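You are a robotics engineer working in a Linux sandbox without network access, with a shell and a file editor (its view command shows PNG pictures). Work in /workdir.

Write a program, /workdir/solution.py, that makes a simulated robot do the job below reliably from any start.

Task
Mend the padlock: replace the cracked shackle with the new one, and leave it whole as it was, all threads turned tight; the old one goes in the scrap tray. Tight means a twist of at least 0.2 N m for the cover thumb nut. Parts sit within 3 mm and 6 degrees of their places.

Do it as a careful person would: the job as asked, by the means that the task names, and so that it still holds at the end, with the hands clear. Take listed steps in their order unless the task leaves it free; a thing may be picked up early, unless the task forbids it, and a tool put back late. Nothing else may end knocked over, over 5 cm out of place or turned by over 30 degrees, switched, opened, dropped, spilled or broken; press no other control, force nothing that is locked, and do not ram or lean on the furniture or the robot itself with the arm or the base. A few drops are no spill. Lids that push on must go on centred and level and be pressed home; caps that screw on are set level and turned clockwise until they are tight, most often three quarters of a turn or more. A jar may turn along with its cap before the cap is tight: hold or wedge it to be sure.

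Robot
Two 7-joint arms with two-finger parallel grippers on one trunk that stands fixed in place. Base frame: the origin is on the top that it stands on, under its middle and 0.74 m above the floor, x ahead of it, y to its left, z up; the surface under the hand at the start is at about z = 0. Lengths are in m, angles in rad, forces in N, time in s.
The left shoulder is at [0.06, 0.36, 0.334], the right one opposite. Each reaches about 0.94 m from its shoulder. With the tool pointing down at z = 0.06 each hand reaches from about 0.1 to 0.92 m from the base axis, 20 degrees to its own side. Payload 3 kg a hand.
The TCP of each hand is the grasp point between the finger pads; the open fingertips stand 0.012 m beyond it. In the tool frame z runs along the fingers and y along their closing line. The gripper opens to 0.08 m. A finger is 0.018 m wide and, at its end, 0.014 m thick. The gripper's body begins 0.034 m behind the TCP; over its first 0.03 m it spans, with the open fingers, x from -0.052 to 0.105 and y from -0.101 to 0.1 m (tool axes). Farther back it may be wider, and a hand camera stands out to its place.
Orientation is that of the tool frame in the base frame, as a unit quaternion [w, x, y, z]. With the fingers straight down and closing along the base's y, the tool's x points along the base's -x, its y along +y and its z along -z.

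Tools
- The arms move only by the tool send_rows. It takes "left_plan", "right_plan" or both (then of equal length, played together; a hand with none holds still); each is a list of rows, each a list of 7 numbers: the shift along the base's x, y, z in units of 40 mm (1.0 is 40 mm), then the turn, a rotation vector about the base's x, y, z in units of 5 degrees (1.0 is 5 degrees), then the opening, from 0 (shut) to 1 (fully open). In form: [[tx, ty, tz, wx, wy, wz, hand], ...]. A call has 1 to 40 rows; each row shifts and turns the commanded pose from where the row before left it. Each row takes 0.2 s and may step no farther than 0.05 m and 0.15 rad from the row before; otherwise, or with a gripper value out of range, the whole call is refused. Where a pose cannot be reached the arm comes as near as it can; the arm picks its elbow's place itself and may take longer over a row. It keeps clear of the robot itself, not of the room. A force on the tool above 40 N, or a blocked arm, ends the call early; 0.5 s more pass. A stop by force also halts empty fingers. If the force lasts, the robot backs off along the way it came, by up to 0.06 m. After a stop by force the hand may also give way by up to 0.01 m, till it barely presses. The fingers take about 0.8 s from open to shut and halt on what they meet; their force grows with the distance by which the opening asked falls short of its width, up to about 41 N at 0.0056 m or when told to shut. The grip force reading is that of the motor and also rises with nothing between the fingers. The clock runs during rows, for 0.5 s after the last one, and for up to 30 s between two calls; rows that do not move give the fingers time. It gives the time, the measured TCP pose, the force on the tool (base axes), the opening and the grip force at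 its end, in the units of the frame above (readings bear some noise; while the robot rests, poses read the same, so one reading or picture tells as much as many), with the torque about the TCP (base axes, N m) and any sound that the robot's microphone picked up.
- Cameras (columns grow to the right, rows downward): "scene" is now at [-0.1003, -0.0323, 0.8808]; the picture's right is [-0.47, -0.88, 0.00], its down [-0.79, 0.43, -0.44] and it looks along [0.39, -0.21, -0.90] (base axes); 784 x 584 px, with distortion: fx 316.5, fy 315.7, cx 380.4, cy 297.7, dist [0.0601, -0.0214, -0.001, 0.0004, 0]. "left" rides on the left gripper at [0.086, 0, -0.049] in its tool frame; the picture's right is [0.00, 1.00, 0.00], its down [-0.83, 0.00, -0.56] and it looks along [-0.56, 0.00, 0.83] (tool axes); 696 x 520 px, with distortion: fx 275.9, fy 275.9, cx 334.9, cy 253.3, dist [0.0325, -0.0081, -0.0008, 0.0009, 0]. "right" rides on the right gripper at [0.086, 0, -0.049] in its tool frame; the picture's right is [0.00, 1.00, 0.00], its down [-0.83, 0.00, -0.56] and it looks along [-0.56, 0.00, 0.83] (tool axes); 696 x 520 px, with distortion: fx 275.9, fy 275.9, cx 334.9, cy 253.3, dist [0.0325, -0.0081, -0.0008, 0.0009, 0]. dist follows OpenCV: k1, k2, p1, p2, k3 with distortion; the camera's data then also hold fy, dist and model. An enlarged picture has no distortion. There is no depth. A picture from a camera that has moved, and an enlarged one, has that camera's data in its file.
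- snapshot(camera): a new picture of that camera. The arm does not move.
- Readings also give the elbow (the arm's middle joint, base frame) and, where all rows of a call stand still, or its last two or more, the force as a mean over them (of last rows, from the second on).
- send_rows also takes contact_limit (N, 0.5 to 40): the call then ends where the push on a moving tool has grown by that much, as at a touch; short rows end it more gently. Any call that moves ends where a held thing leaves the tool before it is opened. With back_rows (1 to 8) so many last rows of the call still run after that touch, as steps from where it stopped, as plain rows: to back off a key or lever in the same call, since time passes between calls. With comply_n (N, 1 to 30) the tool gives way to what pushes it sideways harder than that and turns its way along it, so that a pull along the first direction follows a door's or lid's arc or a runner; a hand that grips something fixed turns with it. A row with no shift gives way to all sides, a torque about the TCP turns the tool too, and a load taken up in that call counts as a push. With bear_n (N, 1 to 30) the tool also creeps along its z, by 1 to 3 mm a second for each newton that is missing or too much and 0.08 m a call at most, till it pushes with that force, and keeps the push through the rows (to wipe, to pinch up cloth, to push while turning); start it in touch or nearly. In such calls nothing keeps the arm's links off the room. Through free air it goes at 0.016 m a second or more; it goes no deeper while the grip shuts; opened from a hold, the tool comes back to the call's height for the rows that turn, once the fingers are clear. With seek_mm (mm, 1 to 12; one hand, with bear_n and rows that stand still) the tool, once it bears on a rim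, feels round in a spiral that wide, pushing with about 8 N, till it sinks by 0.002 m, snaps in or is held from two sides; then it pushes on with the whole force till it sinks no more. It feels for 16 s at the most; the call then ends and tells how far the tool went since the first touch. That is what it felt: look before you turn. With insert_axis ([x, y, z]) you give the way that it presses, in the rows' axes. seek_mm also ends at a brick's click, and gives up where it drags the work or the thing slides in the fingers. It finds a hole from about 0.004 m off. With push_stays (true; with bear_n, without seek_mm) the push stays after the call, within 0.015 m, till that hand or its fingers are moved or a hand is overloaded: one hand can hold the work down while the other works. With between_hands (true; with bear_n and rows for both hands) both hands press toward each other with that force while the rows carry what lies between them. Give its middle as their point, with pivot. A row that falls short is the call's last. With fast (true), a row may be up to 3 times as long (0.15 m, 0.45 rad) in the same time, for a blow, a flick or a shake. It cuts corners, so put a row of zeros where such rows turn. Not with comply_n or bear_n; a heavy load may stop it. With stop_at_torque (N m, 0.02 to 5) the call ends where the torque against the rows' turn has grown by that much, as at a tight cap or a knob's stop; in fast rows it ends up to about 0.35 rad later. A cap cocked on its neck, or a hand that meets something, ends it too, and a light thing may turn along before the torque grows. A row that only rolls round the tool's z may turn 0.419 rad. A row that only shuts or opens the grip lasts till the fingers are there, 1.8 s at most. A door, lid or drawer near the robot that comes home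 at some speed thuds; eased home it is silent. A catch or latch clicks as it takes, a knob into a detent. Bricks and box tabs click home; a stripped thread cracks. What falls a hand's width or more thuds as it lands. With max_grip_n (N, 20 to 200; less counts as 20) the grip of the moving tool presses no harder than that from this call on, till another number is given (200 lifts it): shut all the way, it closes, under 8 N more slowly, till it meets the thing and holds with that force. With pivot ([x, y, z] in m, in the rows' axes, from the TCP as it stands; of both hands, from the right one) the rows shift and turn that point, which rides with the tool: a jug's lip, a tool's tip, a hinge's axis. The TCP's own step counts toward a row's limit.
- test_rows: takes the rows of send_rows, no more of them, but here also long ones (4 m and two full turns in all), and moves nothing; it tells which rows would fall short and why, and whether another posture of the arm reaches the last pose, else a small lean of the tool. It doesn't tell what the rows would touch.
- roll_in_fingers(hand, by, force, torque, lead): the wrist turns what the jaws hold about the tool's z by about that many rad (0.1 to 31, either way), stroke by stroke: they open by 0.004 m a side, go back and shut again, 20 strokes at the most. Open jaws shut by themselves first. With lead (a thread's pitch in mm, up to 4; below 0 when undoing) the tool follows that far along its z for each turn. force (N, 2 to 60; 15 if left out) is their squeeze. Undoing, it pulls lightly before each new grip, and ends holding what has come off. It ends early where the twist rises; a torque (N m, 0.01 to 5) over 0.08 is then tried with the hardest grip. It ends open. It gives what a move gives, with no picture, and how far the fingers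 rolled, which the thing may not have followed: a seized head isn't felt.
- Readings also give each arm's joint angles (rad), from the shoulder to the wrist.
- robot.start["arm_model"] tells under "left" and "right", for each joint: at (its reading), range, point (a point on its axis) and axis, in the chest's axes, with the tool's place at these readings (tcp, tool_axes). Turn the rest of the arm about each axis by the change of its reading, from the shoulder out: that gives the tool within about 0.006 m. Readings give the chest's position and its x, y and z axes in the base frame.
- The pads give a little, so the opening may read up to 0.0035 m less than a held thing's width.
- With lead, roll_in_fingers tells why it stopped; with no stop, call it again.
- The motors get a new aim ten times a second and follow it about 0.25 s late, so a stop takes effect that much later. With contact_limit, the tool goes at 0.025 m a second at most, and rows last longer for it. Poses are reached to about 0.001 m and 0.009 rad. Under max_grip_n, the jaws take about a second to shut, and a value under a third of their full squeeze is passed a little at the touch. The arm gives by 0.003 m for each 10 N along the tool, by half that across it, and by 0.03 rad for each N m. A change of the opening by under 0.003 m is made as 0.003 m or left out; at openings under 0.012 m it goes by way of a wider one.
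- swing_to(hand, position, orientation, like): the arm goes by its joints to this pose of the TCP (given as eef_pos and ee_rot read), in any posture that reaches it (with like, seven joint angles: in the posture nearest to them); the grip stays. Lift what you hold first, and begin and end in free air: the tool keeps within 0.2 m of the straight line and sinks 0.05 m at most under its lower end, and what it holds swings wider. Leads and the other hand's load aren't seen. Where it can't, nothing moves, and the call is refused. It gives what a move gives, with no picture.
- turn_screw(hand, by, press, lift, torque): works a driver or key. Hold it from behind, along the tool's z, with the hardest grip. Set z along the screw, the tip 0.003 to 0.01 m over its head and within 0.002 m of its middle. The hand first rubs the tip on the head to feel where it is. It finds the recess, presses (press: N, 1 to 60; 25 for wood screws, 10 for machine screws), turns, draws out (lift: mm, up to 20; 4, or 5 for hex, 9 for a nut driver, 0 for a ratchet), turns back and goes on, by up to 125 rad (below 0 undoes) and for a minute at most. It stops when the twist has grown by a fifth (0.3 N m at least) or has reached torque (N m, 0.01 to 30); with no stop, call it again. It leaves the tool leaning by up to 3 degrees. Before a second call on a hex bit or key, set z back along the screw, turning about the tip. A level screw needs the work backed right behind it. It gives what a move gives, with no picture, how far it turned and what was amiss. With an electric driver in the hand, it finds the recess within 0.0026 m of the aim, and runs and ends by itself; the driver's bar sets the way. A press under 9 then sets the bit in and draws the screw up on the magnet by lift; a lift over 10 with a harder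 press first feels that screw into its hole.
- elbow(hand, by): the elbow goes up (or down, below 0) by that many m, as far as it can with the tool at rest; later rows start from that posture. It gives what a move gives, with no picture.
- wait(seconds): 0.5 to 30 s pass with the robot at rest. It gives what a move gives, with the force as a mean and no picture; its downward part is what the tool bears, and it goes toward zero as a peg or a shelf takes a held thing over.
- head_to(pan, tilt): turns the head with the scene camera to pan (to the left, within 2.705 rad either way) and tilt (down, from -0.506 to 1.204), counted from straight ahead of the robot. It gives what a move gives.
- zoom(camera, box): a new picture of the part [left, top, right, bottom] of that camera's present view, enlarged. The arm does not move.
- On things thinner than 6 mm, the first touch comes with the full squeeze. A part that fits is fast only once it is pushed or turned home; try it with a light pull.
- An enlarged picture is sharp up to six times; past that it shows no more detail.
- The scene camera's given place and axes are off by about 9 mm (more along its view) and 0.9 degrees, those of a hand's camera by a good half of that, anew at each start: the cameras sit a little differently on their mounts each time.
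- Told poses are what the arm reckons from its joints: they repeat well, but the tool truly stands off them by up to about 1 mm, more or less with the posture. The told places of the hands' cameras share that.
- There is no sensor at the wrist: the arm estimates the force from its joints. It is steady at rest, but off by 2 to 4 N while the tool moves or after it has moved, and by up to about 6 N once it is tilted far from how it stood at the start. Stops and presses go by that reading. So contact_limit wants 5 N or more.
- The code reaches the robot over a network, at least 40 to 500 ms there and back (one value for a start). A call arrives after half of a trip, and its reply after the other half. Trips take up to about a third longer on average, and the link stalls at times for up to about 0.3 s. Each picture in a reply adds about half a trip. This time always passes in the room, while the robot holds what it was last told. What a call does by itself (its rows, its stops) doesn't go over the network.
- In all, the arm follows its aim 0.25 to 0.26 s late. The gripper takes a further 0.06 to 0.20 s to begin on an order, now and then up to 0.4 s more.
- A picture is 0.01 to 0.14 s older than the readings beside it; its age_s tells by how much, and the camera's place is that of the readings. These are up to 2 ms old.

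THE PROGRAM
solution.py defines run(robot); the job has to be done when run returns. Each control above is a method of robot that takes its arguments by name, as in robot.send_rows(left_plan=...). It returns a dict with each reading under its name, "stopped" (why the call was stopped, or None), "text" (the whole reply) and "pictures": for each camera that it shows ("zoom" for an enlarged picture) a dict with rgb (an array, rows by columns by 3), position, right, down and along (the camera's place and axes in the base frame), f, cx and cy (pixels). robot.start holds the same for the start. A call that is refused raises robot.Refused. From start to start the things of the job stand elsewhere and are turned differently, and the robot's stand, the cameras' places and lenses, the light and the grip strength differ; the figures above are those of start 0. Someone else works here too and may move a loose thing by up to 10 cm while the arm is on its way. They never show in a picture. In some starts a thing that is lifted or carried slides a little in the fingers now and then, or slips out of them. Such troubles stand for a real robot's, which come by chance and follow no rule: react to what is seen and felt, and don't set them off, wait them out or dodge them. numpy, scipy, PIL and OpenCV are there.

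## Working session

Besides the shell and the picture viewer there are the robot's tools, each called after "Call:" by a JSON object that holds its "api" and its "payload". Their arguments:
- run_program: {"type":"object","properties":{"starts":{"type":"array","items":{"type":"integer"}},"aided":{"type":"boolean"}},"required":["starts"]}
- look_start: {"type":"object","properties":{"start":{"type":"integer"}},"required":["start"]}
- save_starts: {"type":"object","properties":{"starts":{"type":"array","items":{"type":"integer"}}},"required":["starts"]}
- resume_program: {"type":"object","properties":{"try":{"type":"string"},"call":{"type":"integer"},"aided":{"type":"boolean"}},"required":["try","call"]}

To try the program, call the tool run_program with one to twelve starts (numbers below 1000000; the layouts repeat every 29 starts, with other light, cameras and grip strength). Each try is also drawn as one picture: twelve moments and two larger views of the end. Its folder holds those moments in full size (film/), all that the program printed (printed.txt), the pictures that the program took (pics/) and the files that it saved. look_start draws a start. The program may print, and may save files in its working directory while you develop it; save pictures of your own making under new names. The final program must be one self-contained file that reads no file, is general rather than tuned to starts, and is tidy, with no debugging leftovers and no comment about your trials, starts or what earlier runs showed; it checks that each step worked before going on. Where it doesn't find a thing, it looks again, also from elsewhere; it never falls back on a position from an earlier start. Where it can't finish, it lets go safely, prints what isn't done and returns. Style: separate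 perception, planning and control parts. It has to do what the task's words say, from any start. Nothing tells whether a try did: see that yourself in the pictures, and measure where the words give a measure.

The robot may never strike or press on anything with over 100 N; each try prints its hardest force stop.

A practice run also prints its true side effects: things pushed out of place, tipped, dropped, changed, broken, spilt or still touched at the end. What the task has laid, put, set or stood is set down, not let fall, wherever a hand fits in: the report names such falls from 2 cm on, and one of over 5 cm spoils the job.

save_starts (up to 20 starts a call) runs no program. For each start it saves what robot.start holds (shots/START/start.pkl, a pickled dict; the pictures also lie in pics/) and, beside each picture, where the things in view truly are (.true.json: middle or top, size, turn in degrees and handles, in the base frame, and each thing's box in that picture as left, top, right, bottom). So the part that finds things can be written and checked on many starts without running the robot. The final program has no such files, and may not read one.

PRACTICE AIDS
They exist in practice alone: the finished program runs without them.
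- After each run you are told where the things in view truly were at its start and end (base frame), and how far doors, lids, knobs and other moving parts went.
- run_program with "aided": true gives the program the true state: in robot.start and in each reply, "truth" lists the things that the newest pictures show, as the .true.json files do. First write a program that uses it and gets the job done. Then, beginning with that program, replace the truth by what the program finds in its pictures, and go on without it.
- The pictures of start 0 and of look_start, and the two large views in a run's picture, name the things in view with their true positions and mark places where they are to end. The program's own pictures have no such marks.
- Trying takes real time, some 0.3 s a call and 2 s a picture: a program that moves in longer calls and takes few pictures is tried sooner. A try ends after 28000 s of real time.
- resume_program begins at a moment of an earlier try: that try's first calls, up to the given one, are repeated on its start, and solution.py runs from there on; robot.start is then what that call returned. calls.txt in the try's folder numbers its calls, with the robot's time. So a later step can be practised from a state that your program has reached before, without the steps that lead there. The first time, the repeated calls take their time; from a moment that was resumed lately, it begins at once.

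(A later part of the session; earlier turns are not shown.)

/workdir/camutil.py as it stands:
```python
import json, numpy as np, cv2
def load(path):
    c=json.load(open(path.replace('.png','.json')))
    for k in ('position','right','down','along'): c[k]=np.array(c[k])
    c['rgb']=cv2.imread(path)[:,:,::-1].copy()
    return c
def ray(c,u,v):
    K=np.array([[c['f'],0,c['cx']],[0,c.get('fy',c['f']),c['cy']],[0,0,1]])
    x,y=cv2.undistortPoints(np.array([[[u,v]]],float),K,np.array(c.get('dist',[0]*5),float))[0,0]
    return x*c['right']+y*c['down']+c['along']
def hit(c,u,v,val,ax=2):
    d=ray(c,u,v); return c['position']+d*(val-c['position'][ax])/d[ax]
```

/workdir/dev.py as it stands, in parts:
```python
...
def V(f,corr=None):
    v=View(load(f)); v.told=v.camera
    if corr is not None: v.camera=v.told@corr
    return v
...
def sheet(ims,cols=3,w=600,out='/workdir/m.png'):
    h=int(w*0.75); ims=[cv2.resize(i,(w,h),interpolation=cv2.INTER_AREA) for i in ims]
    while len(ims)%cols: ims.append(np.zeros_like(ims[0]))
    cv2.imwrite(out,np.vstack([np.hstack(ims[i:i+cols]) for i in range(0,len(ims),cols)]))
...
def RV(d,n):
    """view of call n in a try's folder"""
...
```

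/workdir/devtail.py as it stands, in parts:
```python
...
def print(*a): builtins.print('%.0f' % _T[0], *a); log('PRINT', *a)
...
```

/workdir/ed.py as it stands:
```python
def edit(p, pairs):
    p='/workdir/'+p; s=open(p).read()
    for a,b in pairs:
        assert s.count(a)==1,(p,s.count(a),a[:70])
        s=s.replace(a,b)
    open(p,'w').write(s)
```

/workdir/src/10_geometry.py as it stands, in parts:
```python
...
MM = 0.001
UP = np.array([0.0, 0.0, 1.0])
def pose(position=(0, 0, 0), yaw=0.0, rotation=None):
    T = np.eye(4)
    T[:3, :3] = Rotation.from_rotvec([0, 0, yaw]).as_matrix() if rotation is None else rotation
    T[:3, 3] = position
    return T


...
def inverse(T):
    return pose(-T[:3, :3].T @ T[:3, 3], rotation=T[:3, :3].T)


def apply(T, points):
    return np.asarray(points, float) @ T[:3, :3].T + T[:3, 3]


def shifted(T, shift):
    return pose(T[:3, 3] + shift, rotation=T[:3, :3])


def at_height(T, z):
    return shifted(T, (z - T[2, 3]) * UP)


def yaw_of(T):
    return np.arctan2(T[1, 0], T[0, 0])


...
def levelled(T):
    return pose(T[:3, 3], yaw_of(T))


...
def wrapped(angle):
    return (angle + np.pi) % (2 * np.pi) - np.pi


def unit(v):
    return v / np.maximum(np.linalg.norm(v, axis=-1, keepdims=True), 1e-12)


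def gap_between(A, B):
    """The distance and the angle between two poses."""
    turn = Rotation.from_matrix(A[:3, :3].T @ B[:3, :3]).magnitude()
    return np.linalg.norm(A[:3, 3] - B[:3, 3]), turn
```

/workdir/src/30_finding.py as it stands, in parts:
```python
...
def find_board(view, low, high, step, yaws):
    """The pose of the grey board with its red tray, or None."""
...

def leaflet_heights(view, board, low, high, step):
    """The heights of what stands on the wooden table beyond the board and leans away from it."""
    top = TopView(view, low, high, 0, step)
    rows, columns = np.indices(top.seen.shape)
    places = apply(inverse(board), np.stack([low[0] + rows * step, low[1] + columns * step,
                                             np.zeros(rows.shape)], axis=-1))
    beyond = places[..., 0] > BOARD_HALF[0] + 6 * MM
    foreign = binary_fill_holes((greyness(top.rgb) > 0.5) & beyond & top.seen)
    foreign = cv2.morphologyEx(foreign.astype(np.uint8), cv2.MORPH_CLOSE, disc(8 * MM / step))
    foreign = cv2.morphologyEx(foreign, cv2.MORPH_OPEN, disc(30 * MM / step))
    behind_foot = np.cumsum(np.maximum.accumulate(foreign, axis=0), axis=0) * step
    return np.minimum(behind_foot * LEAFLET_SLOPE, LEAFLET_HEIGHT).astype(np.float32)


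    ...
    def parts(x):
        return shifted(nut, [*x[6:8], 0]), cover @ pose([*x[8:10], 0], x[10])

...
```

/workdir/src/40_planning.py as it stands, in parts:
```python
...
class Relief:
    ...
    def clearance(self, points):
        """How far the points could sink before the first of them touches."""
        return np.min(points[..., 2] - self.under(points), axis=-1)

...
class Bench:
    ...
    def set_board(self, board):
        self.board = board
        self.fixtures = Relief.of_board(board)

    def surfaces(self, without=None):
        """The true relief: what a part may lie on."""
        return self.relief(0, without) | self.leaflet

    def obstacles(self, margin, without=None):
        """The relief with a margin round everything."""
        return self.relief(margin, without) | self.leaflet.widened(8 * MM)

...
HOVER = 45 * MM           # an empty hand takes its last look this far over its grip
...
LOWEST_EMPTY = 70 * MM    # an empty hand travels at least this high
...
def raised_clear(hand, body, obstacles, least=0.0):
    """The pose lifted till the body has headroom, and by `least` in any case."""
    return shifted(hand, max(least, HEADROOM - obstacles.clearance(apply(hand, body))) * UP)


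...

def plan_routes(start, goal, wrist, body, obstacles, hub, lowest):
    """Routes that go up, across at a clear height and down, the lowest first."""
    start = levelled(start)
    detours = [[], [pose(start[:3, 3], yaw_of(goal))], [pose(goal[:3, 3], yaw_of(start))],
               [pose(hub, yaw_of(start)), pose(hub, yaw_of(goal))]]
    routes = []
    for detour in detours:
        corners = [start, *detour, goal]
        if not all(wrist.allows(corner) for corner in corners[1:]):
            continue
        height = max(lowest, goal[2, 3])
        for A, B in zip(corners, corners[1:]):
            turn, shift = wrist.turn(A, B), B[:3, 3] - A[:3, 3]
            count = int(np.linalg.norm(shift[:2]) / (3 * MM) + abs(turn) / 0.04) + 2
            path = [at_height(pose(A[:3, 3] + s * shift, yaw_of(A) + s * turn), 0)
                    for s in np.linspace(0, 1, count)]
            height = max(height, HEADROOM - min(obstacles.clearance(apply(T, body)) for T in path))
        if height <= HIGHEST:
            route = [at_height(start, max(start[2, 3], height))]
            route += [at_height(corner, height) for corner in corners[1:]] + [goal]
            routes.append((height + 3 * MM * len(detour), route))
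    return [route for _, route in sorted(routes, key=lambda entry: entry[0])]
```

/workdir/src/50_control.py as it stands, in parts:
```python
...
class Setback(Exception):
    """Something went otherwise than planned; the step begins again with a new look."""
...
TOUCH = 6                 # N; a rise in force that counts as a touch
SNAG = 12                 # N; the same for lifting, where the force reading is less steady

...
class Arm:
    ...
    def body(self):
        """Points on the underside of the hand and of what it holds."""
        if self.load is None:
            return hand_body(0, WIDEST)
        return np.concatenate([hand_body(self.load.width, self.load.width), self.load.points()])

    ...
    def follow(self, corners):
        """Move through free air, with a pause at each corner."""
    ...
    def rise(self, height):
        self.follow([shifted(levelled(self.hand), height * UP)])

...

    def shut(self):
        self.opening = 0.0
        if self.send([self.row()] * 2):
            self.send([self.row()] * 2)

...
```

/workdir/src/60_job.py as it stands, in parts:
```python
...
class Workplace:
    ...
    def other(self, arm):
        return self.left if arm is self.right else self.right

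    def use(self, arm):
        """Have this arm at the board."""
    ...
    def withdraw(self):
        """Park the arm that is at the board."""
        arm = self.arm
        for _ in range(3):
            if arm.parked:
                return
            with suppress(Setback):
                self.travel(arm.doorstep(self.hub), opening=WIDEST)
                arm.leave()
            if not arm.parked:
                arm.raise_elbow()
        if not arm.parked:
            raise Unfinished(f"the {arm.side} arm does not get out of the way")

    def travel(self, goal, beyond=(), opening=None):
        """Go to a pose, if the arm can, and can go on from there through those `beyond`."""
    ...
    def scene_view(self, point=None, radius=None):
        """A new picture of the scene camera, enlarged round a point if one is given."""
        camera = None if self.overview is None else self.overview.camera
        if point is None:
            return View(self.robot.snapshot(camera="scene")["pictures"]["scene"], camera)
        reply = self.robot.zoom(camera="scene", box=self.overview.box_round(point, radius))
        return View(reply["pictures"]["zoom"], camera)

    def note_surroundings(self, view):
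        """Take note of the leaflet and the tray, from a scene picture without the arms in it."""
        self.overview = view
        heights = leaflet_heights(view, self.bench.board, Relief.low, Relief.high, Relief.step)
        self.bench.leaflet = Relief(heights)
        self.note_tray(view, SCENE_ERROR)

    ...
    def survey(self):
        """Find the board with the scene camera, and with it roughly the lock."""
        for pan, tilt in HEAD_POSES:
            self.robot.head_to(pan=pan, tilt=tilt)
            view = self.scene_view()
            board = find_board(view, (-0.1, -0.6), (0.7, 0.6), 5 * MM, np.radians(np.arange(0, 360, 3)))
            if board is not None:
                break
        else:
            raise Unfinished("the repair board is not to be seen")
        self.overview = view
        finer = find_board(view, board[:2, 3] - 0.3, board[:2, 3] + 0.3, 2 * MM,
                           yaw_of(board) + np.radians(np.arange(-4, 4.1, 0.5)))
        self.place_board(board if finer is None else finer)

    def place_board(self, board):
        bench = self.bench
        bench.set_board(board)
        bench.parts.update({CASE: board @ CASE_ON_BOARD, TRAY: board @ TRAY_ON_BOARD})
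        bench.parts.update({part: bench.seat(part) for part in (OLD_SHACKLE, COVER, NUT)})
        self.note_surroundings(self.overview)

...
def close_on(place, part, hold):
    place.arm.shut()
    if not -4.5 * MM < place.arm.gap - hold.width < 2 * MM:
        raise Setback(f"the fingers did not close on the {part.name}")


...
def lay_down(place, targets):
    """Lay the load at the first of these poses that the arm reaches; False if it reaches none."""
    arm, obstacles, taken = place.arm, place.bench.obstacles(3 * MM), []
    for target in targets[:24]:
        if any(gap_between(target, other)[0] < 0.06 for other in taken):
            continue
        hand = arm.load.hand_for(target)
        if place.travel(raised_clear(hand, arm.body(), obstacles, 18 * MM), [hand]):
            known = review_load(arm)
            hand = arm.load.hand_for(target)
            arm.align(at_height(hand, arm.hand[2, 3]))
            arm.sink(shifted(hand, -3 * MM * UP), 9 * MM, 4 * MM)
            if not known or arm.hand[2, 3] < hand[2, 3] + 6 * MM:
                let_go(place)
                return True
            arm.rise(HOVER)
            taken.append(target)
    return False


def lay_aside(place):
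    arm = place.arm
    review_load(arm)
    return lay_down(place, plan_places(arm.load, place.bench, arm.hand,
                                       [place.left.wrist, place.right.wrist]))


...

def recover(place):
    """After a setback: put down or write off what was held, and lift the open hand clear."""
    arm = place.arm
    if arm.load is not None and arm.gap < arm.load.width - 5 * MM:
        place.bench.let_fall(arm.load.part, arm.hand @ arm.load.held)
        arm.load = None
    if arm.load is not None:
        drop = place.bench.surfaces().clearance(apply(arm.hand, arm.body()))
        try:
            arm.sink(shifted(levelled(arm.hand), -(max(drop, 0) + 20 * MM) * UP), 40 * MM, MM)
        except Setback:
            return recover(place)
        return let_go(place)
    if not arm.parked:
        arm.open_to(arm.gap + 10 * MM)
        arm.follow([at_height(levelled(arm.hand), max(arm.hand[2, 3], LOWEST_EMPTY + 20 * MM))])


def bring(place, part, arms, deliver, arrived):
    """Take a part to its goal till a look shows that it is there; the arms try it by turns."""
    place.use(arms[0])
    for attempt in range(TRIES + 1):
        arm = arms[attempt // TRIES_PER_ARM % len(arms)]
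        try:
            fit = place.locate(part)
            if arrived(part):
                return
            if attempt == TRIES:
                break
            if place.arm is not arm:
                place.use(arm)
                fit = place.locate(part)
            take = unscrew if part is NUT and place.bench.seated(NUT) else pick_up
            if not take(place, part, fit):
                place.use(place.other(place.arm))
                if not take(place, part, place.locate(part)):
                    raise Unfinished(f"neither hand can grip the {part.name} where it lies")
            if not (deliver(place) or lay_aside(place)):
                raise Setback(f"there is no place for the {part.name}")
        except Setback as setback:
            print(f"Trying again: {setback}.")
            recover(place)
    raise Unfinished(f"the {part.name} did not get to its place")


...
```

```bash
cd /workdir; cat > /tmp/v1.py <<'E'
import sys; sys.path.insert(0,'/workdir')
from dev import *
import re
def im(d,n):
    v=RV(d,n); return (255*(np.clip(v.rgb,0,255)/255)**0.8).astype(np.uint8)[:,:,::-1].copy()
ims=[im('022_start21',n) for n in (152,309,316,333,339,143)]
sheet(ims)
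E
python3 /tmp/v1.py
```

```text
(no output)
```

View /workdir/m.png

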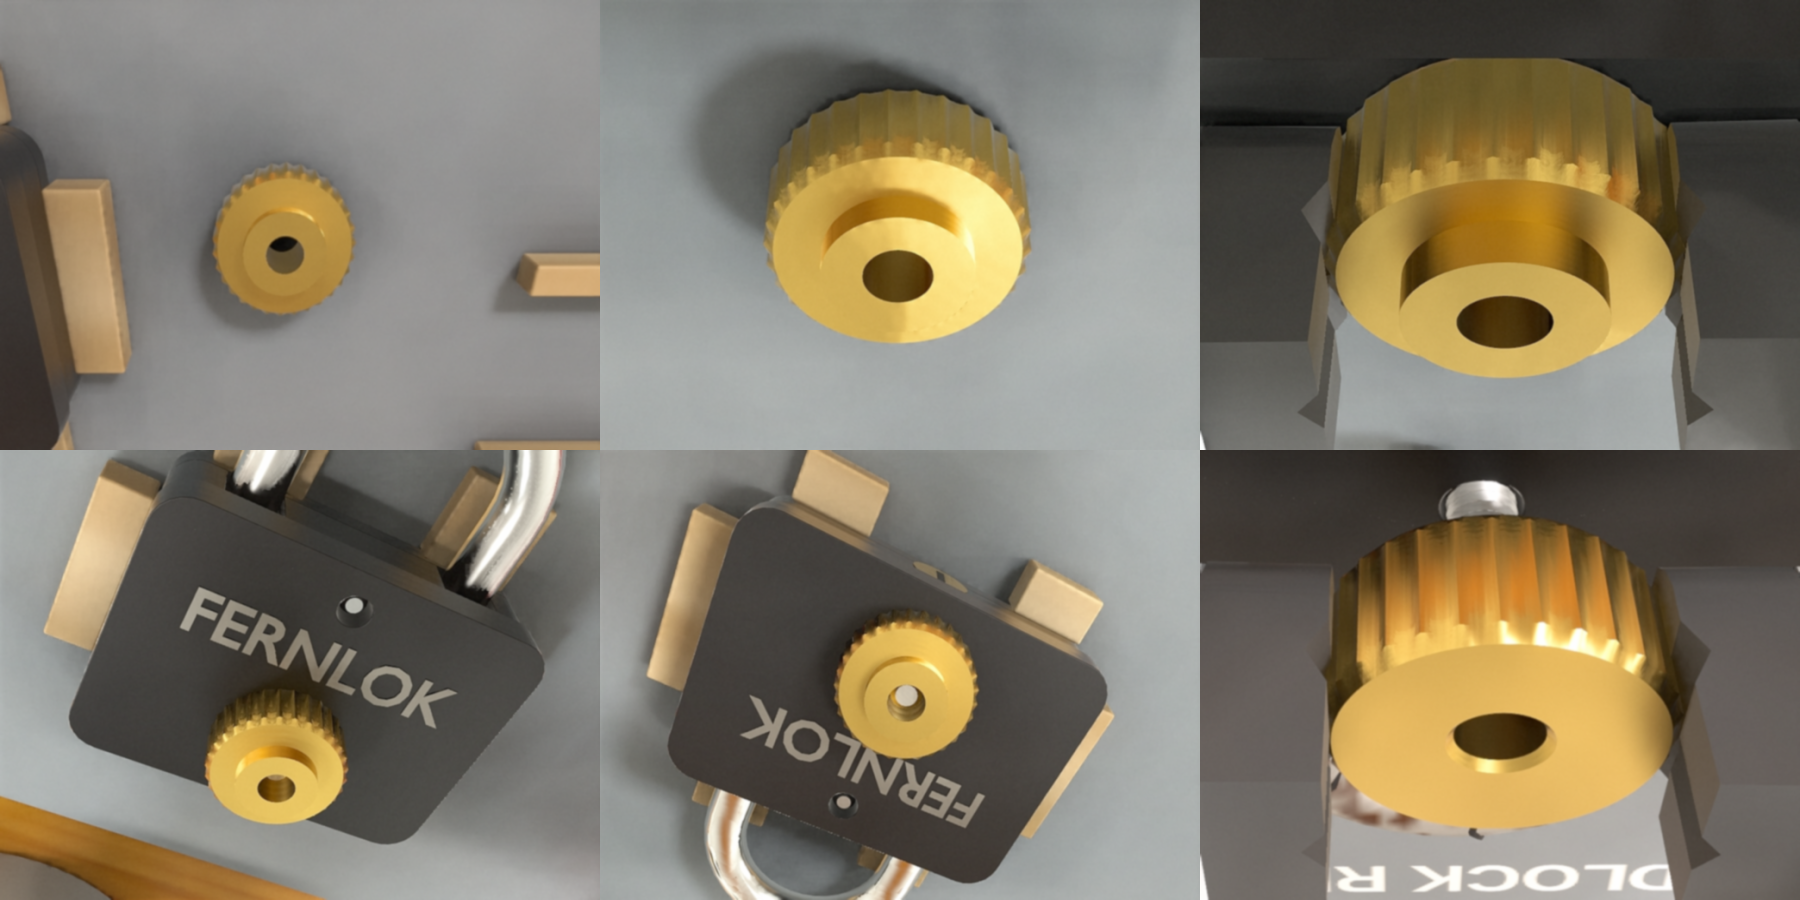

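```bash
cd /workdir; awk '$1>465 && $1<640' runs/022_start12/log.txt | grep -v "follow_part\|fit_leaning\|recognise\|   ?" | cut -c1-185 | head -90; grep PRINT runs/022_start12/log.txt runs/022_start11/log.txt runs/022_start23/log.txt | cut -c1-150
```

```text
 466.9    . 299 r 5 {'contact_limit': 12} (248.6 -94.1 33.0) yaw 91.1 tilt 0.2 F [-0.8, 0.8, -2.0] Mz 0.02 gap 0.0554 52.2 q7 -40  
 466.9    # 300 zoom {'camera': 'right', 'box': [128, 217, 504, 498]}
 466.9       TRUTH padlock cover [0.249, -0.095, 0.022] -89.0 0
 466.9 review_load IN HAND True seen (-0.1 0.3 -6.6) yaw -89.9 tilt 0.2 | held (-0.7 0.0 -6.4) yaw -90.0 tilt 0.0
 471.1    . 302 r 13  (156.4 30.2 64.8) yaw 91.1 tilt 0.2 F [1.2, -1.2, -1.7] Mz 0.01 gap 0.0554 51.3 q7 -14  
 471.1    # 303 zoom {'camera': 'right', 'box': [81, 0, 542, 344]}
 471.1       TRUTH padlock cover [0.157, 0.029, 0.054] -89.0 0
 471.1 measure_lock (158.0 -30.0 27.0) yaw 1.5 tilt 0.0
 473.9    . 305 r 5  (157.9 -29.1 64.6) yaw 91.6 tilt 0.4 F [0.1, 2.3, -1.7] Mz -0.02 gap 0.0554 52.2 q7 -19  
 473.9    # 306 zoom {'camera': 'right', 'box': [127, 217, 503, 498]}
 473.9       TRUTH padlock cover [0.158, -0.03, 0.054] -89.0 0
 473.9 review_load IN HAND True seen (-0.1 0.3 -6.6) yaw -89.9 tilt 0.2 | held (-0.7 0.0 -6.4) yaw -90.0 tilt 0.0
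 478.0    . 307 r 26 {'contact_limit': 6} (158.2 -29.8 49.1) yaw 91.6 tilt 0.1 F [0.8, 0.2, -0.6] Mz 0.04 gap 0.04 0.1 q7 -16 stopped in row 15 (right hand): the held thing left the too
 478.0 PRINT Trying again: the cover slipped out of the fingers.
 479.9    . 308 r 1  (156.2 -29.6 48.8) yaw 91.6 tilt 0.2 F [0.0, 0.1, 0.7] Mz 0.03 gap 0.0497 0.2 q7 -16  
 481.1    . 309 r 2  (158.2 -29.9 89.9) yaw 91.6 tilt 0.0 F [0.9, -0.6, -0.4] Mz 0.03 gap 0.0497 0.1 q7 -18  
 483.0    . 311 r 4  (156.5 14.6 118.3) yaw 91.6 tilt 0.2 F [0.2, 0.8, 0.1] Mz 0.11 gap 0.0797 0.1 q7 -16  
 483.0    # 312 zoom {'camera': 'right', 'box': [110, 0, 527, 311]}
 483.0       TRUTH new shackle [0.193, -0.031, 0.021] -91.0 0
 483.0       TRUTH padlock cover [0.167, -0.031, 0.031] -89.0 0
 483.0       TRUTH cover thumb nut [0.164, 0.06, 0.018] -74.0 0
 483.0       TRUTH cracked shackle [0.184, -0.205, 0.02] 179.0 0
 483.0       TRUTH padlock case [0.167, -0.031, 0.028] -91.0 0
 483.0       TRUTH padlock repair board [0.189, -0.03, 0.01] -91.0 0
 483.0       TRUTH scrap tray [0.185, -0.202, 0.023] -91.0 0
 483.0 examine cover 1 views None
 483.0    # 313 zoom {'camera': 'right', 'box': [0, 0, 668, 499]}
 483.0 search_part cover ['0.57 (169.2 -24.5 23.0) yaw 0.0', '0.56 (184.2 -43.5 23.0) yaw -90.0', '0.54 (188.2 -16.5 23.0) yaw 85.0']
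 483.0 locate === cover (167.6 -30.1 34.0) yaw 1.4 tilt 0.0 sup 0.97 flat
 483.0 plan_grips cover ['[0. 0. 0.] w56 0.00 (167.6 -30.1 40.0) yaw 91.4', '[ 0. -4.  0.] w56 0.33 (167.7 -34.1 40.0) yaw 91.4', '[0. 4. 0.] w56 0.33 (167.5 -26.1 40.0) yaw 91.4']
 486.2    . 315 r 3  (168.0 -30.2 85.0) yaw 91.1 tilt 0.4 F [0.1, -0.2, -0.1] Mz 0.09 gap 0.0697 0.1 q7 -19  
 486.2    # 316 zoom {'camera': 'right', 'box': [183, 162, 463, 371]}
 486.2 examine cover 2 views (166.9 -30.6 35.0) yaw 1.4 tilt 0.0 sup 0.83 flat
 488.1    . 317 r 1  (166.9 -29.9 86.2) yaw 91.6 tilt 0.2 F [0.3, 0.2, -1.1] Mz 0.08 gap 0.0697 0.0 q7 -19  
 489.1    . 318 r 1  (166.9 -30.9 86.4) yaw 91.6 tilt 0.2 F [0.3, 0.2, -0.7] Mz 0.11 gap 0.0697 0.1 q7 -19  
 490.2    . 319 r 1  (166.9 -30.8 86.5) yaw 91.1 tilt 0.4 F [0.3, 0.5, -0.9] Mz 0.11 gap 0.0697 0.0 q7 -19  
 492.7    . 320 r 9 {'contact_limit': 6} (167.1 -30.6 52.1) yaw 91.7 tilt 0.1 F [0.8, 0.9, -0.2] Mz 0.05 gap 0.0697 0.0 q7 -17  
 496.1    . 321 r 12 {'contact_limit': 6} (166.9 -30.9 42.1) yaw 91.1 tilt 0.2 F [0.1, 1.0, 0.7] Mz 0.05 gap 0.0697 0.1 q7 -16  
 496.1 sink True goal (166.9 -30.6 41.0) yaw 91.4 off [-0.  -0.3  1.1]
 498.2    . 322 r 2  (166.9 -31.0 41.9) yaw 91.1 tilt 0.2 F [0.4, 0.9, 0.6] Mz 0.06 gap 0.0553 51.6 q7 -16  
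 498.2    # 323 zoom {'camera': 'right', 'box': [129, 219, 501, 497]}
 498.2 review_load IN HAND True seen (1.1 0.3 -6.7) yaw -89.8 tilt 0.3 | held (0.4 0.0 -6.9) yaw -90.0 tilt 0.0
 500.5    . 324 r 5 {'contact_limit': 12} (167.2 -31.2 50.0) yaw 91.1 tilt 0.2 F [1.1, 0.6, -3.9] Mz 0.06 gap 0.0553 51.6 q7 -17  
 500.5    # 325 zoom {'camera': 'right', 'box': [130, 221, 502, 499]}
 500.5       TRUTH padlock cover [0.167, -0.031, 0.039] -89.0 0
 500.5 review_load IN HAND True seen (1.1 0.3 -6.7) yaw -89.8 tilt 0.3 | held (0.4 0.0 -6.9) yaw -90.0 tilt 0.0
 503.6    . 327 r 7  (156.3 31.4 64.0) yaw 91.6 tilt 0.1 F [0.7, 0.1, -2.2] Mz 0.14 gap 0.0553 51.5 q7 -13  
 503.6    # 328 zoom {'camera': 'right', 'box': [77, 0, 547, 351]}
 503.6       TRUTH padlock cover [0.156, 0.032, 0.053] -89.0 0
 503.6       TRUTH padlock case [0.167, -0.03, 0.028] -90.0 0
 503.6 measure_lock (158.0 -30.0 27.0) yaw 1.5 tilt 0.0
 506.4    . 330 r 5  (158.2 -30.8 64.9) yaw 91.6 tilt 0.3 F [1.0, 0.5, -3.0] Mz 0.11 gap 0.0553 51.3 q7 -14  
 506.4    # 331 zoom {'camera': 'right', 'box': [131, 222, 502, 499]}
 506.4       TRUTH padlock cover [0.158, -0.03, 0.054] -89.0 0
 506.4 review_load IN HAND True seen (1.1 0.3 -6.7) yaw -89.8 tilt 0.3 | held (0.4 0.0 -6.9) yaw -90.0 tilt 0.0
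 507.9    . 332 r 1  (157.1 -30.7 65.2) yaw 91.5 tilt 0.2 F [1.1, 1.0, -3.2] Mz 0.11 gap 0.0553 51.8 q7 -16  
 508.8    . 333 r 1  (158.7 -29.8 64.5) yaw 91.6 tilt 0.2 F [0.5, 0.8, -3.5] Mz 0.1 gap 0.0553 51.1 q7 -17  
 509.9    . 334 r 1  (157.6 -30.9 65.1) yaw 91.6 tilt 0.3 F [0.2, 0.2, -3.1] Mz 0.08 gap 0.0553 51.7 q7 -14  
 512.6    . 335 r 26 {'contact_limit': 6} (157.3 -31.5 59.1) yaw 91.6 tilt 0.3 F [-0.1, 0.3, -2.3] Mz 0.2 gap 0.0553 51.9 q7 -14 stopped in row 9 (right hand): the force on the tool cha
 514.0    . 336 r 20 {'contact_limit': 6} (157.3 -31.4 59.0) yaw 91.6 tilt 0.3 F [-0.3, 0.1, -2.8] Mz 0.22 gap 0.0553 52.2 q7 -14 stopped in row 3 (right hand): the force on the tool ch
 514.0 sink False goal (158.0 -30.5 39.9) yaw 91.5 off [-0.7 -0.9 19.1]
 515.1    . 337 r 2  (157.4 -31.1 62.3) yaw 91.6 tilt 0.2 F [-0.2, 0.6, -3.3] Mz 0.13 gap 0.0553 51.1 q7 -16  
 515.1    # 338 zoom {'camera': 'right', 'box': [130, 221, 501, 499]}
 515.1       TRUTH padlock cover [0.158, -0.031, 0.052] -89.0 0
 515.1 review_load IN HAND True seen (1.1 0.3 -6.7) yaw -89.8 tilt 0.3 | held (0.4 0.0 -6.9) yaw -90.0 tilt 0.0
 516.8    . 339 r 1  (159.3 -30.1 63.0) yaw 91.1 tilt 0.2 F [0.1, -0.1, -3.4] Mz 0.19 gap 0.0553 51.7 q7 -16  
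 517.8    . 340 r 1  (158.5 -30.4 62.3) yaw 91.6 tilt 0.3 F [-0.2, 0.0, -3.0] Mz 0.17 gap 0.0553 51.8 q7 -14  
 518.9    . 341 r 1  (159.3 -30.3 62.5) yaw 91.6 tilt 0.2 F [-0.6, 0.6, -2.5] Mz 0.12 gap 0.0553 51.6 q7 -16  
 520.8    . 342 r 23 {'contact_limit': 6} (159.1 -30.4 59.0) yaw 91.6 tilt 0.2 F [-0.5, 0.8, -2.1] Mz 0.09 gap 0.0553 51.6 q7 -16 stopped in row 6 (right hand): the force on the tool ch
 522.2    . 343 r 20 {'contact_limit': 6} (159.1 -30.6 58.9) yaw 91.6 tilt 0.3 F [0.4, 1.4, -2.2] Mz 0.04 gap 0.0553 52.0 q7 -16 stopped in row 3 (right hand): the force on the tool cha
 522.2 sink False goal (158.9 -30.5 39.9) yaw 91.5 off [ 0.2 -0.1 19. ]
 523.5    . 344 r 2  (159.2 -30.8 62.5) yaw 91.5 tilt 0.3 F [0.8, 1.6, -2.9] Mz 0.07 gap 0.0553 51.8 q7 -14  
 523.5    # 345 zoom {'camera': 'right', 'box': [131, 222, 502, 499]}
 523.5       TRUTH padlock cover [0.159, -0.03, 0.052] -89.0 0
 523.5 review_load IN HAND True seen (1.1 0.3 -6.7) yaw -89.8 tilt 0.3 | held (0.4 0.0 -6.9) yaw -90.0 tilt 0.0
 524.9    . 346 r 1  (158.0 -29.6 62.6) yaw 91.5 tilt 0.5 F [0.5, 1.6, -2.5] Mz 0.11 gap 0.0553 51.9 q7 -17  
 527.1    . 347 r 23 {'contact_limit': 6} (158.0 -29.2 58.8) yaw 91.6 tilt 0.5 F [-0.1, 1.9, -2.1] Mz 0.11 gap 0.0553 51.5 q7 -16 stopped in row 7 (right hand): the force on the tool ch
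 528.5    . 348 r 19 {'contact_limit': 6} (158.0 -29.2 58.7) yaw 91.6 tilt 0.5 F [0.5, 1.3, -1.9] Mz 0.13 gap 0.0553 52.0 q7 -16 stopped in row 3 (right hand): the force on the tool cha
 528.5 sink False goal (158.0 -29.6 39.9) yaw 91.5 off [-0.   0.4 18.8]
 529.7    . 349 r 2  (158.1 -29.5 63.0) yaw 91.6 tilt 0.3 F [-0.4, 1.4, -2.6] Mz 0.11 gap 0.0553 51.7 q7 -14  
 529.7    # 350 zoom {'camera': 'right', 'box': [131, 222, 502, 499]}
 529.7       TRUTH padlock cover [0.158, -0.029, 0.052] -89.0 0
 529.7 review_load IN HAND True seen (1.1 0.3 -6.7) yaw -89.8 tilt 0.3 | held (0.4 0.0 -6.9) yaw -90.0 tilt 0.0
 531.2    . 351 r 1  (156.8 -30.7 62.6) yaw 91.6 tilt 0.3 F [0.2, 1.0, -2.4] Mz 0.08 gap 0.0553 51.8 q7 -14  
 532.2    . 352 r 1  (156.9 -30.7 62.7) yaw 91.1 tilt 0.3 F [0.4, 0.9, -2.0] Mz 0.06 gap 0.0553 51.7 q7 -15  
 533.3    . 353 r 1  (157.6 -30.2 63.0) yaw 91.6 tilt 0.2 F [0.5, 0.1, -2.3] Mz 0.02 gap 0.0553 52.1 q7 -16  
 535.5    . 354 r 24 {'contact_limit': 6} (157.8 -30.1 58.8) yaw 91.6 tilt 0.2 F [0.1, 1.3, -1.3] Mz 0.03 gap 0.0553 51.5 q7 -16 stopped in row 7 (right hand): the force on the tool cha
 536.7    . 355 r 19 {'contact_limit': 6} (157.7 -30.1 59.0) yaw 91.6 tilt 0.2 F [-0.1, 0.7, -2.1] Mz 0.04 gap 0.0553 51.7 q7 -16 stopped in row 2 (right hand): the force on the tool ch
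 536.7 sink False goal (157.1 -30.5 39.9) yaw 91.5 off [ 0.6  0.4 19.1]
 537.9    . 356 r 2  (157.4 -30.3 62.3) yaw 91.6 tilt 0.3 F [1.0, 0.6, -2.3] Mz -0.06 gap 0.0553 51.2 q7 -14  
runs/022_start12/log.txt: 478.0 PRINT Trying again: the cover slipped out of the fingers.
runs/022_start12/log.txt:1318.4 PRINT Trying again: the cover slipped out of the fingers.
runs/022_start12/log.txt:1322.2 PRINT Stopping: the right arm fell short of its goal.
runs/022_start12/log.txt:1324.6 PRINT Not done: put the cover on; screw the thumb nut on tight; see that the cracked shackle is still in the tray; tak
runs/022_start11/log.txt: 943.4 PRINT The thumb nut is down and bore 0.28 N m.
runs/022_start11/log.txt: 960.2 PRINT The padlock is mended.
runs/022_start23/log.txt: 371.2 PRINT Trying again: there is no room for the fingers at the new shackle.
runs/022_start23/log.txt: 763.0 PRINT The thumb nut is down and bore 0.28 N m.
runs/022_start23/log.txt: 800.8 PRINT The padlock is mended.
```

```bash
cd /workdir; grep -n -B6 -A6 "cover slipped" runs/022_start25/log.txt | cut -c1-230
```

```text
237- 245.8    # 171 zoom {'camera': 'left', 'box': [153, 209, 526, 488]}
238- 245.8       TRUTH padlock cover [0.159, -0.03, 0.031] -89.0 0
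239- 245.8 fit_leaning cover 1 views (158.8 -30.7 34.9) yaw 1.3 tilt 0.4 sup 0.95
240- 245.8 follow_part (158.8 -30.7 34.9) yaw 1.3 tilt 0.4 sup 0.95 
241- 245.8 review_load IN HAND True seen (0.8 0.2 -5.6) yaw 90.0 tilt 0.6 | held (0.2 0.0 -5.5) yaw 90.0 tilt 0.0
242- 248.2    . 172 l 5 {'contact_limit': 12} (160.4 -29.9 49.0) yaw -88.7 tilt 0.0 F [0.8, 0.8, -0.6] Mz 0.08 gap 0.005 40.6 q7 -22 stopped in row 5 (left hand): the held thing left the tool; the commanded pose is now the measure
243: 248.2 PRINT Trying again: the cover slipped out of the fingers.
244- 249.1    . 173 l 1  (160.3 -30.0 49.0) yaw -88.7 tilt 0.0 F [0.5, 0.5, -0.6] Mz 0.04 gap 0.0152 0.0 q7 -22  
245- 250.1    . 174 l 2  (160.7 -29.4 89.9) yaw -88.7 tilt 0.0 F [0.5, -0.2, 1.2] Mz -0.07 gap 0.0152 0.1 q7 -17  
246- 251.8    . 176 l 5  (161.2 -75.6 117.9) yaw -88.5 tilt 0.1 F [-0.1, 0.6, 0.5] Mz 0.04 gap 0.08 0.1 q7 -14  
247- 251.8    # 177 zoom {'camera': 'left', 'box': [136, 0, 543, 304]}
248- 251.8       TRUTH new shackle [0.224, 0.194, 0.016] -37.0 0
249- 251.8       TRUTH padlock cover [0.172, -0.03, 0.031] -89.0 0
```

```bash
cd /workdir; awk '$1>285' runs/022_start25/log.txt | grep -v "follow_part\|fit_leaning\|recognise" | awk '/   \?/{n++; if(n>3) next} {print}' | cut -c1-250 | tail -32; awk '$1>560' runs/022_start11/log.txt | grep "firm_up\|locate\|PRINT" | cut -c1-120
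```

```text
 285.8    . 206 l 3  (137.4 77.4 68.8) yaw -119.3 tilt 0.3 F [1.6, 1.4, 0.9] Mz -0.17 gap 0.0667 0.1 q7 -44  
 285.8    ? 207 left hand would fall short: row 1 (row 1: joint 4 at its end (1 is at the shoulder); short by 0.017 m and 0.0 rad; another posture of the arm reaches 
 285.8    ? 208 left hand would fall short: row 1 (row 1: joint 4 at its end (1 is at the shoulder); short by 0.017 m and 0.0 rad; another posture of the arm reaches 
 285.8    ? 209 left hand would fall short: row 1 (row 1: joint 4 at its end (1 is at the shoulder); short by 0.017 m and 0.0 rad; another posture of the arm reaches 
 293.6    # 288 elbow {'hand': 'left', 'by': 0.15}
 293.6       TRUTH padlock cover [0.129, 0.065, 0.015] -120.0 0
 295.0    # 295 elbow {'hand': 'left', 'by': 0.15}
 296.4    # 302 elbow {'hand': 'left', 'by': 0.15}
 296.4 PRINT Stopping: the left arm does not get out of the way.
 297.5    . 303 l 1  (137.4 77.3 68.7) yaw -119.3 tilt 0.3 F [1.7, 1.4, 0.9] Mz -0.15 gap 0.0766 0.0 q7 -44  
 298.3    . 304 l 2  (137.4 77.3 68.8) yaw -119.3 tilt 0.3 F [1.5, 1.3, 0.8] Mz -0.15 gap 0.0766 0.1 q7 -44  
 298.3 PRINT The hand could not be drawn back: the left arm fell short of its goal.
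 298.3 PRINT Not done: take the cover off; put the cracked shackle in the scrap tray; put the new shackle in; put the cover on; screw the thumb nut on tight; see that the cracked shackle is still in the tray; take the hands away.
 577.0 locate === cover (236.5 53.9 19.0) yaw 59.9 tilt 0.0 sup 0.96 flat
 611.6 locate === cover (236.2 53.5 19.0) yaw 59.5 tilt 0.0 sup 0.96 flat
 631.1 locate === cover (236.4 53.7 19.0) yaw 59.9 tilt 0.0 sup 0.96 flat
 668.3 locate === cover (158.3 -28.5 35.0) yaw 0.0 tilt 0.0 sup 0.95 flat
 670.9 locate === thumb nut (153.8 60.6 24.0) yaw 0.2 tilt 0.0 sup 0.95 flat
 712.5 locate === thumb nut (146.9 -29.0 54.0) yaw -28.2 tilt 0.2 sup 1.00
 755.2 firm_up twist -0.02
 777.1 firm_up twist 0.00
 832.0 firm_up twist -0.02
 856.2 firm_up twist -0.03
 877.0 firm_up twist -0.02
 911.2 firm_up twist -0.01
 931.9 firm_up twist 0.28
 943.4 locate === thumb nut (147.4 -28.8 48.2) yaw 0.0 tilt 0.0 sup 1.00
 943.4 PRINT The thumb nut is down and bore 0.28 N m.
 946.6 locate === cracked shackle (178.1 -220.3 20.0) yaw -90.4 tilt 0.0 sup 0.91 flat
 949.1 locate === scrap tray (177.1 -201.3 35.0) yaw -0.5 tilt 0.0 sup 0.93 flat
 960.2 PRINT The padlock is mended.
```

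```bash
cd /workdir; cp -r src src_022; cat > /tmp/e1.py <<'E'
import sys; sys.path.insert(0,'/workdir')
from ed import edit
edit('src/50_control.py',[
('''    def shut(self):
        self.opening = 0.0
''','''    def squeeze(self, width):
        """Close with full force on something this wide, but no farther, should it slip out."""
        self.opening = width - SQUEEZE if width > 2 * SQUEEZE else 0.0
'''),
('''SNAG = 12 ''','''SQUEEZE = 11 * MM         # the jaws are told to close this much beyond what they grip
SNAG = 12 '''),
])
edit('src/60_job.py',[
('place.arm.shut()','place.arm.squeeze(hold.width)'),
('''    def place_board(self, board):
''','''    def follow_board(self):
        """Look whether the board has been shifted, with all that lies on it."""
        self.withdraw()
        bench, view = self.bench, self.scene_view()
        board = find_board_near(view, bench.board, np.radians(12))
        if board is not None:
            distance, angle = gap_between(board, bench.board)
            if distance > 3.5 * MM or angle > np.radians(1.5):
                bench.move_board(board)
        self.note_surroundings(view)

    def place_board(self, board):
'''),
('''        finer = find_board(view, board[:2, 3] - 0.3, board[:2, 3] + 0.3, 2 * MM,
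                           yaw_of(board) + np.radians(np.arange(-4, 4.1, 0.5)))
''','''        finer = find_board_near(view, board, np.radians(4))
'''),
('''        if place.travel(raised_clear(hand, arm.body(), obstacles, 18 * MM), [hand]):
''','''        onward = [hand, shifted(hand, 1.5 * HOVER * UP)]
        if place.travel(raised_clear(hand, arm.body(), obstacles, 18 * MM), onward):
'''),
('''        arm.follow([at_height(levelled(arm.hand), max(arm.hand[2, 3], LOWEST_EMPTY + 20 * MM))])
''','''        with suppress(Setback):
            arm.rise(max(0, LOWEST_EMPTY + 20 * MM - arm.hand[2, 3]))
'''),
('''            if not (deliver(place) or lay_aside(place)):
                raise Setback(f"there is no place for the {part.name}")
        except Setback as setback:
            print(f"Trying again: {setback}.")
            recover(place)
''','''            if deliver(place):
                continue
            if not lay_aside(place):
                raise Setback(f"there is no place for the {part.name}")
        except Setback as setback:
            print(f"Trying again: {setback}.")
            recover(place)
        place.follow_board()
'''),
('''            recover(place)
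            place.use(place.other(place.arm))
''','''            recover(place)
            place.follow_board()
            place.use(place.other(place.arm))
'''),
])
edit('src/30_finding.py',[
('''def leaflet_heights(''','''def find_board_near(view, board, turn):
    """The same more exactly, round a known pose and turned from it by no more than `turn`."""
    return find_board(view, board[:2, 3] - 0.35, board[:2, 3] + 0.35, 2 * MM,
                      yaw_of(board) + np.arange(-turn, turn, np.radians(0.5)))


def leaflet_heights('''),
])
edit('src/40_planning.py',[
('''    def surfaces(self, without=None):
''','''    def move_board(self, board):
        change = board @ inverse(self.board)
        self.parts = {part: change @ T for part, T in self.parts.items()}
        self.set_board(board)

    def surfaces(self, without=None):
'''),
('''def plan_routes(start, goal, wrist, body, obstacles, hub, lowest):
    """Routes that go up, across at a clear height and down, the lowest first."""
    start = levelled(start)
    detours''','''def plan_routes(start, goal, wrist, body, obstacles, hub, lowest):
    """Routes to a goal, the best first. Close to its shoulder an arm may have to step out first."""
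    start = levelled(start)
    yield from routes_over(start, goal, wrist, body, obstacles, hub, lowest)
    outward = np.append(start[:2, 3] - wrist.shoulder, 0)
    if np.linalg.norm(outward) < 0.32:
        steps = [shifted(start, s * MM * unit(outward)) for s in range(0, 61, 3)]
        if all(obstacles.clearance(apply(T, body)) > 0 for T in steps):
            for route in routes_over(steps[-1], goal, wrist, body, obstacles, hub, lowest):
                yield [steps[-1], *route]


def routes_over(start, goal, wrist, body, obstacles, hub, lowest):
    """Routes that go up, across at a clear height and down, the lowest first."""
    detours'''),
])
E
python3 /tmp/e1.py; cat ed.py build.py; cat exptail.py | head -40; grep -n "scene\|snapshot" runs/022_start12/calls.txt | head
```

```text
def edit(p, pairs):
    p='/workdir/'+p; s=open(p).read()
    for a,b in pairs:
        assert s.count(a)==1,(p,s.count(a),a[:70])
        s=s.replace(a,b)
    open(p,'w').write(s)
import glob,sys
parts=[open(f).read().strip('\n') for f in sorted(glob.glob('/workdir/src/*.py'))]
s=parts[0]+'\n\n'+'\n\n\n'.join(parts[1:])+'\n'
if len(sys.argv)>1: s+='\n\n'+''.join(open(f'/workdir/{n}.py').read()+'\n' for n in sys.argv[1:])
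open('/workdir/solution.py','w').write(s); compile(s,'solution.py','exec'); print(len(s.split('\n')),'lines')
def run(robot):
    R=_Robot(robot); place=Workplace(R); L,Rt=place.left,place.right
    L.park_from_start(); Rt.park_from_start(); place.survey()
    def st(a,tag):
        r=robot.wait(seconds=0.5); a.read(r); builtins.print(tag,ps(a.hand),r[a.side+'_elbow'],np.round(r[a.side+'_joint angles'],2))
    def tests(a):
        up=at_height(levelled(a.hand),HIGHEST); d=a.doorstep(place.hub)
        for name,route in (('door',[at_height(levelled(a.hand),.15),d]),('door+out',[at_height(levelled(a.hand),.15),d,*a.way_out]),('up,out0',[up,*a.way_out]),('up,out1',[up,*a.way_out[1:]])):
            builtins.print('   ',name,a.can_follow(route))
    for a,pts in ((L,[(.32,.11,.105,-7),(.278,.157,.07,-7),(.278,.157,.04,-7),(.278,.157,.09,-7),(.318,.112,.107,-7)]),):
        st(a,'parked'); place.use(a); st(a,'entered')
        for rep in range(4):
            for x,y,z,yaw in pts:
                ok=place.travel(pose((x,y,z),np.radians(yaw)))
            st(a,'rep %d %s'%(rep,ok)); tests(a)
        for by in (0.05,0.1,-0.25):
            r=robot.elbow(hand=a.side,by=by); builtins.print(r['text'][-160:].replace('\n','|')); st(a,'elbow %g'%by); tests(a)
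        up=at_height(levelled(a.hand),HIGHEST)
        if a.can_follow([up,*a.way_out[1:]]):
            a.follow([up,*a.way_out[1:]]); st(a,'out'); builtins.print(a.can_follow([*a.way_out[-2::-1],a.doorstep(place.hub)]))
            a.enter(place.hub); st(a,'in'); tests(a)
4:4 11.2 s snapshot
31:31 51.1 s snapshot
42:42 69.8 s snapshot
227:227 355.7 s snapshot
599:599 835.0 s snapshot
958:958 1286.5 s snapshot
```

```bash
cd /workdir; cat > /tmp/t20.py <<'E'
import sys,time; sys.path.insert(0,'/workdir')
from dev import *
import glob,os
for d in sorted(glob.glob('runs/022_start*/')):
    fs=sorted([f for f in glob.glob(d+'pics/*_scene.png') if '000_' not in f],key=lambda f:int(os.path.basename(f).split('_')[0]))
    out=[];b0=None
    for f in fs[1:]:
        v=V(f); t=time.time()
        if b0 is None:
            b=find_board(v,(-0.1,-0.6),(0.7,0.6),5*MM,np.radians(np.arange(0,360,3))); b0=find_board_near(v,b,np.radians(4)); continue
        # shift the guess by a fraction of a cell, as calibration does
        g=b0@pose((0.0007,-0.0009,0),0.004)
        b=find_board_near(v,g,np.radians(12)); dt=time.time()-t
        out.append('None' if b is None else '%s %.1f'%(((b-b0)[:2,3]*1000).round(1),np.degrees(wrapped(yaw_of(b)-yaw_of(b0)))))
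    print(d[5:-1],out,'%.1fs'%dt)
E
python3 /tmp/t20.py
```

```text
022_start1 ['[ 0.7 -0.9] 0.2', '[ 0.7 -0.9] 0.2', '[ 0.7 -0.9] 0.2'] 0.3s
022_start11 ['[0.7 3.1] -0.3', '[0.7 3.1] -0.3', '[0.7 3.1] -0.3'] 0.3s
022_start12 ['[0.7 1.1] -0.3', '[0.7 1.1] -0.3', '[8.7 1.1] -0.3', '[ 8.7 -0.9] -0.3'] 0.4s
022_start17 ['[ 0.7 -0.9] -0.3', '[ 0.7 -0.9] -0.3', '[ 0.7 -0.9] -0.3'] 0.4s
022_start21 ['[ 0.7 -0.9] -0.3', '[0.7 1.1] -0.3'] 0.4s
022_start22 ['[-1.3  1.1] -0.3', '[-1.3  1.1] -0.3', '[-1.3  1.1] -0.3'] 0.4s
022_start23 ['[0.7 1.1] 0.2', '[0.7 1.1] 0.2', '[0.7 1.1] 0.2'] 0.4s
022_start25 ['[-1.3 -2.9] -0.3'] 0.3s
022_start6 ['[-1.3  1.1] 0.2', '[-1.3  1.1] 0.2', '[-1.3  1.1] 0.2'] 0.4s
022_start7 ['[ 0.7 -0.9] 0.7', '[ 0.7 -0.9] 0.7', '[ 0.7 -0.9] 0.7'] 0.4s
022_start8 ['[ 0.7 -0.9] -0.3', '[ 0.7 -0.9] -0.3', '[ 0.7 -0.9] -0.3'] 0.4s
022_start9 ['[-1.3  1.1] -0.3', '[-1.3  1.1] -0.3', '[-1.3  1.1] -0.3'] 0.4s
```

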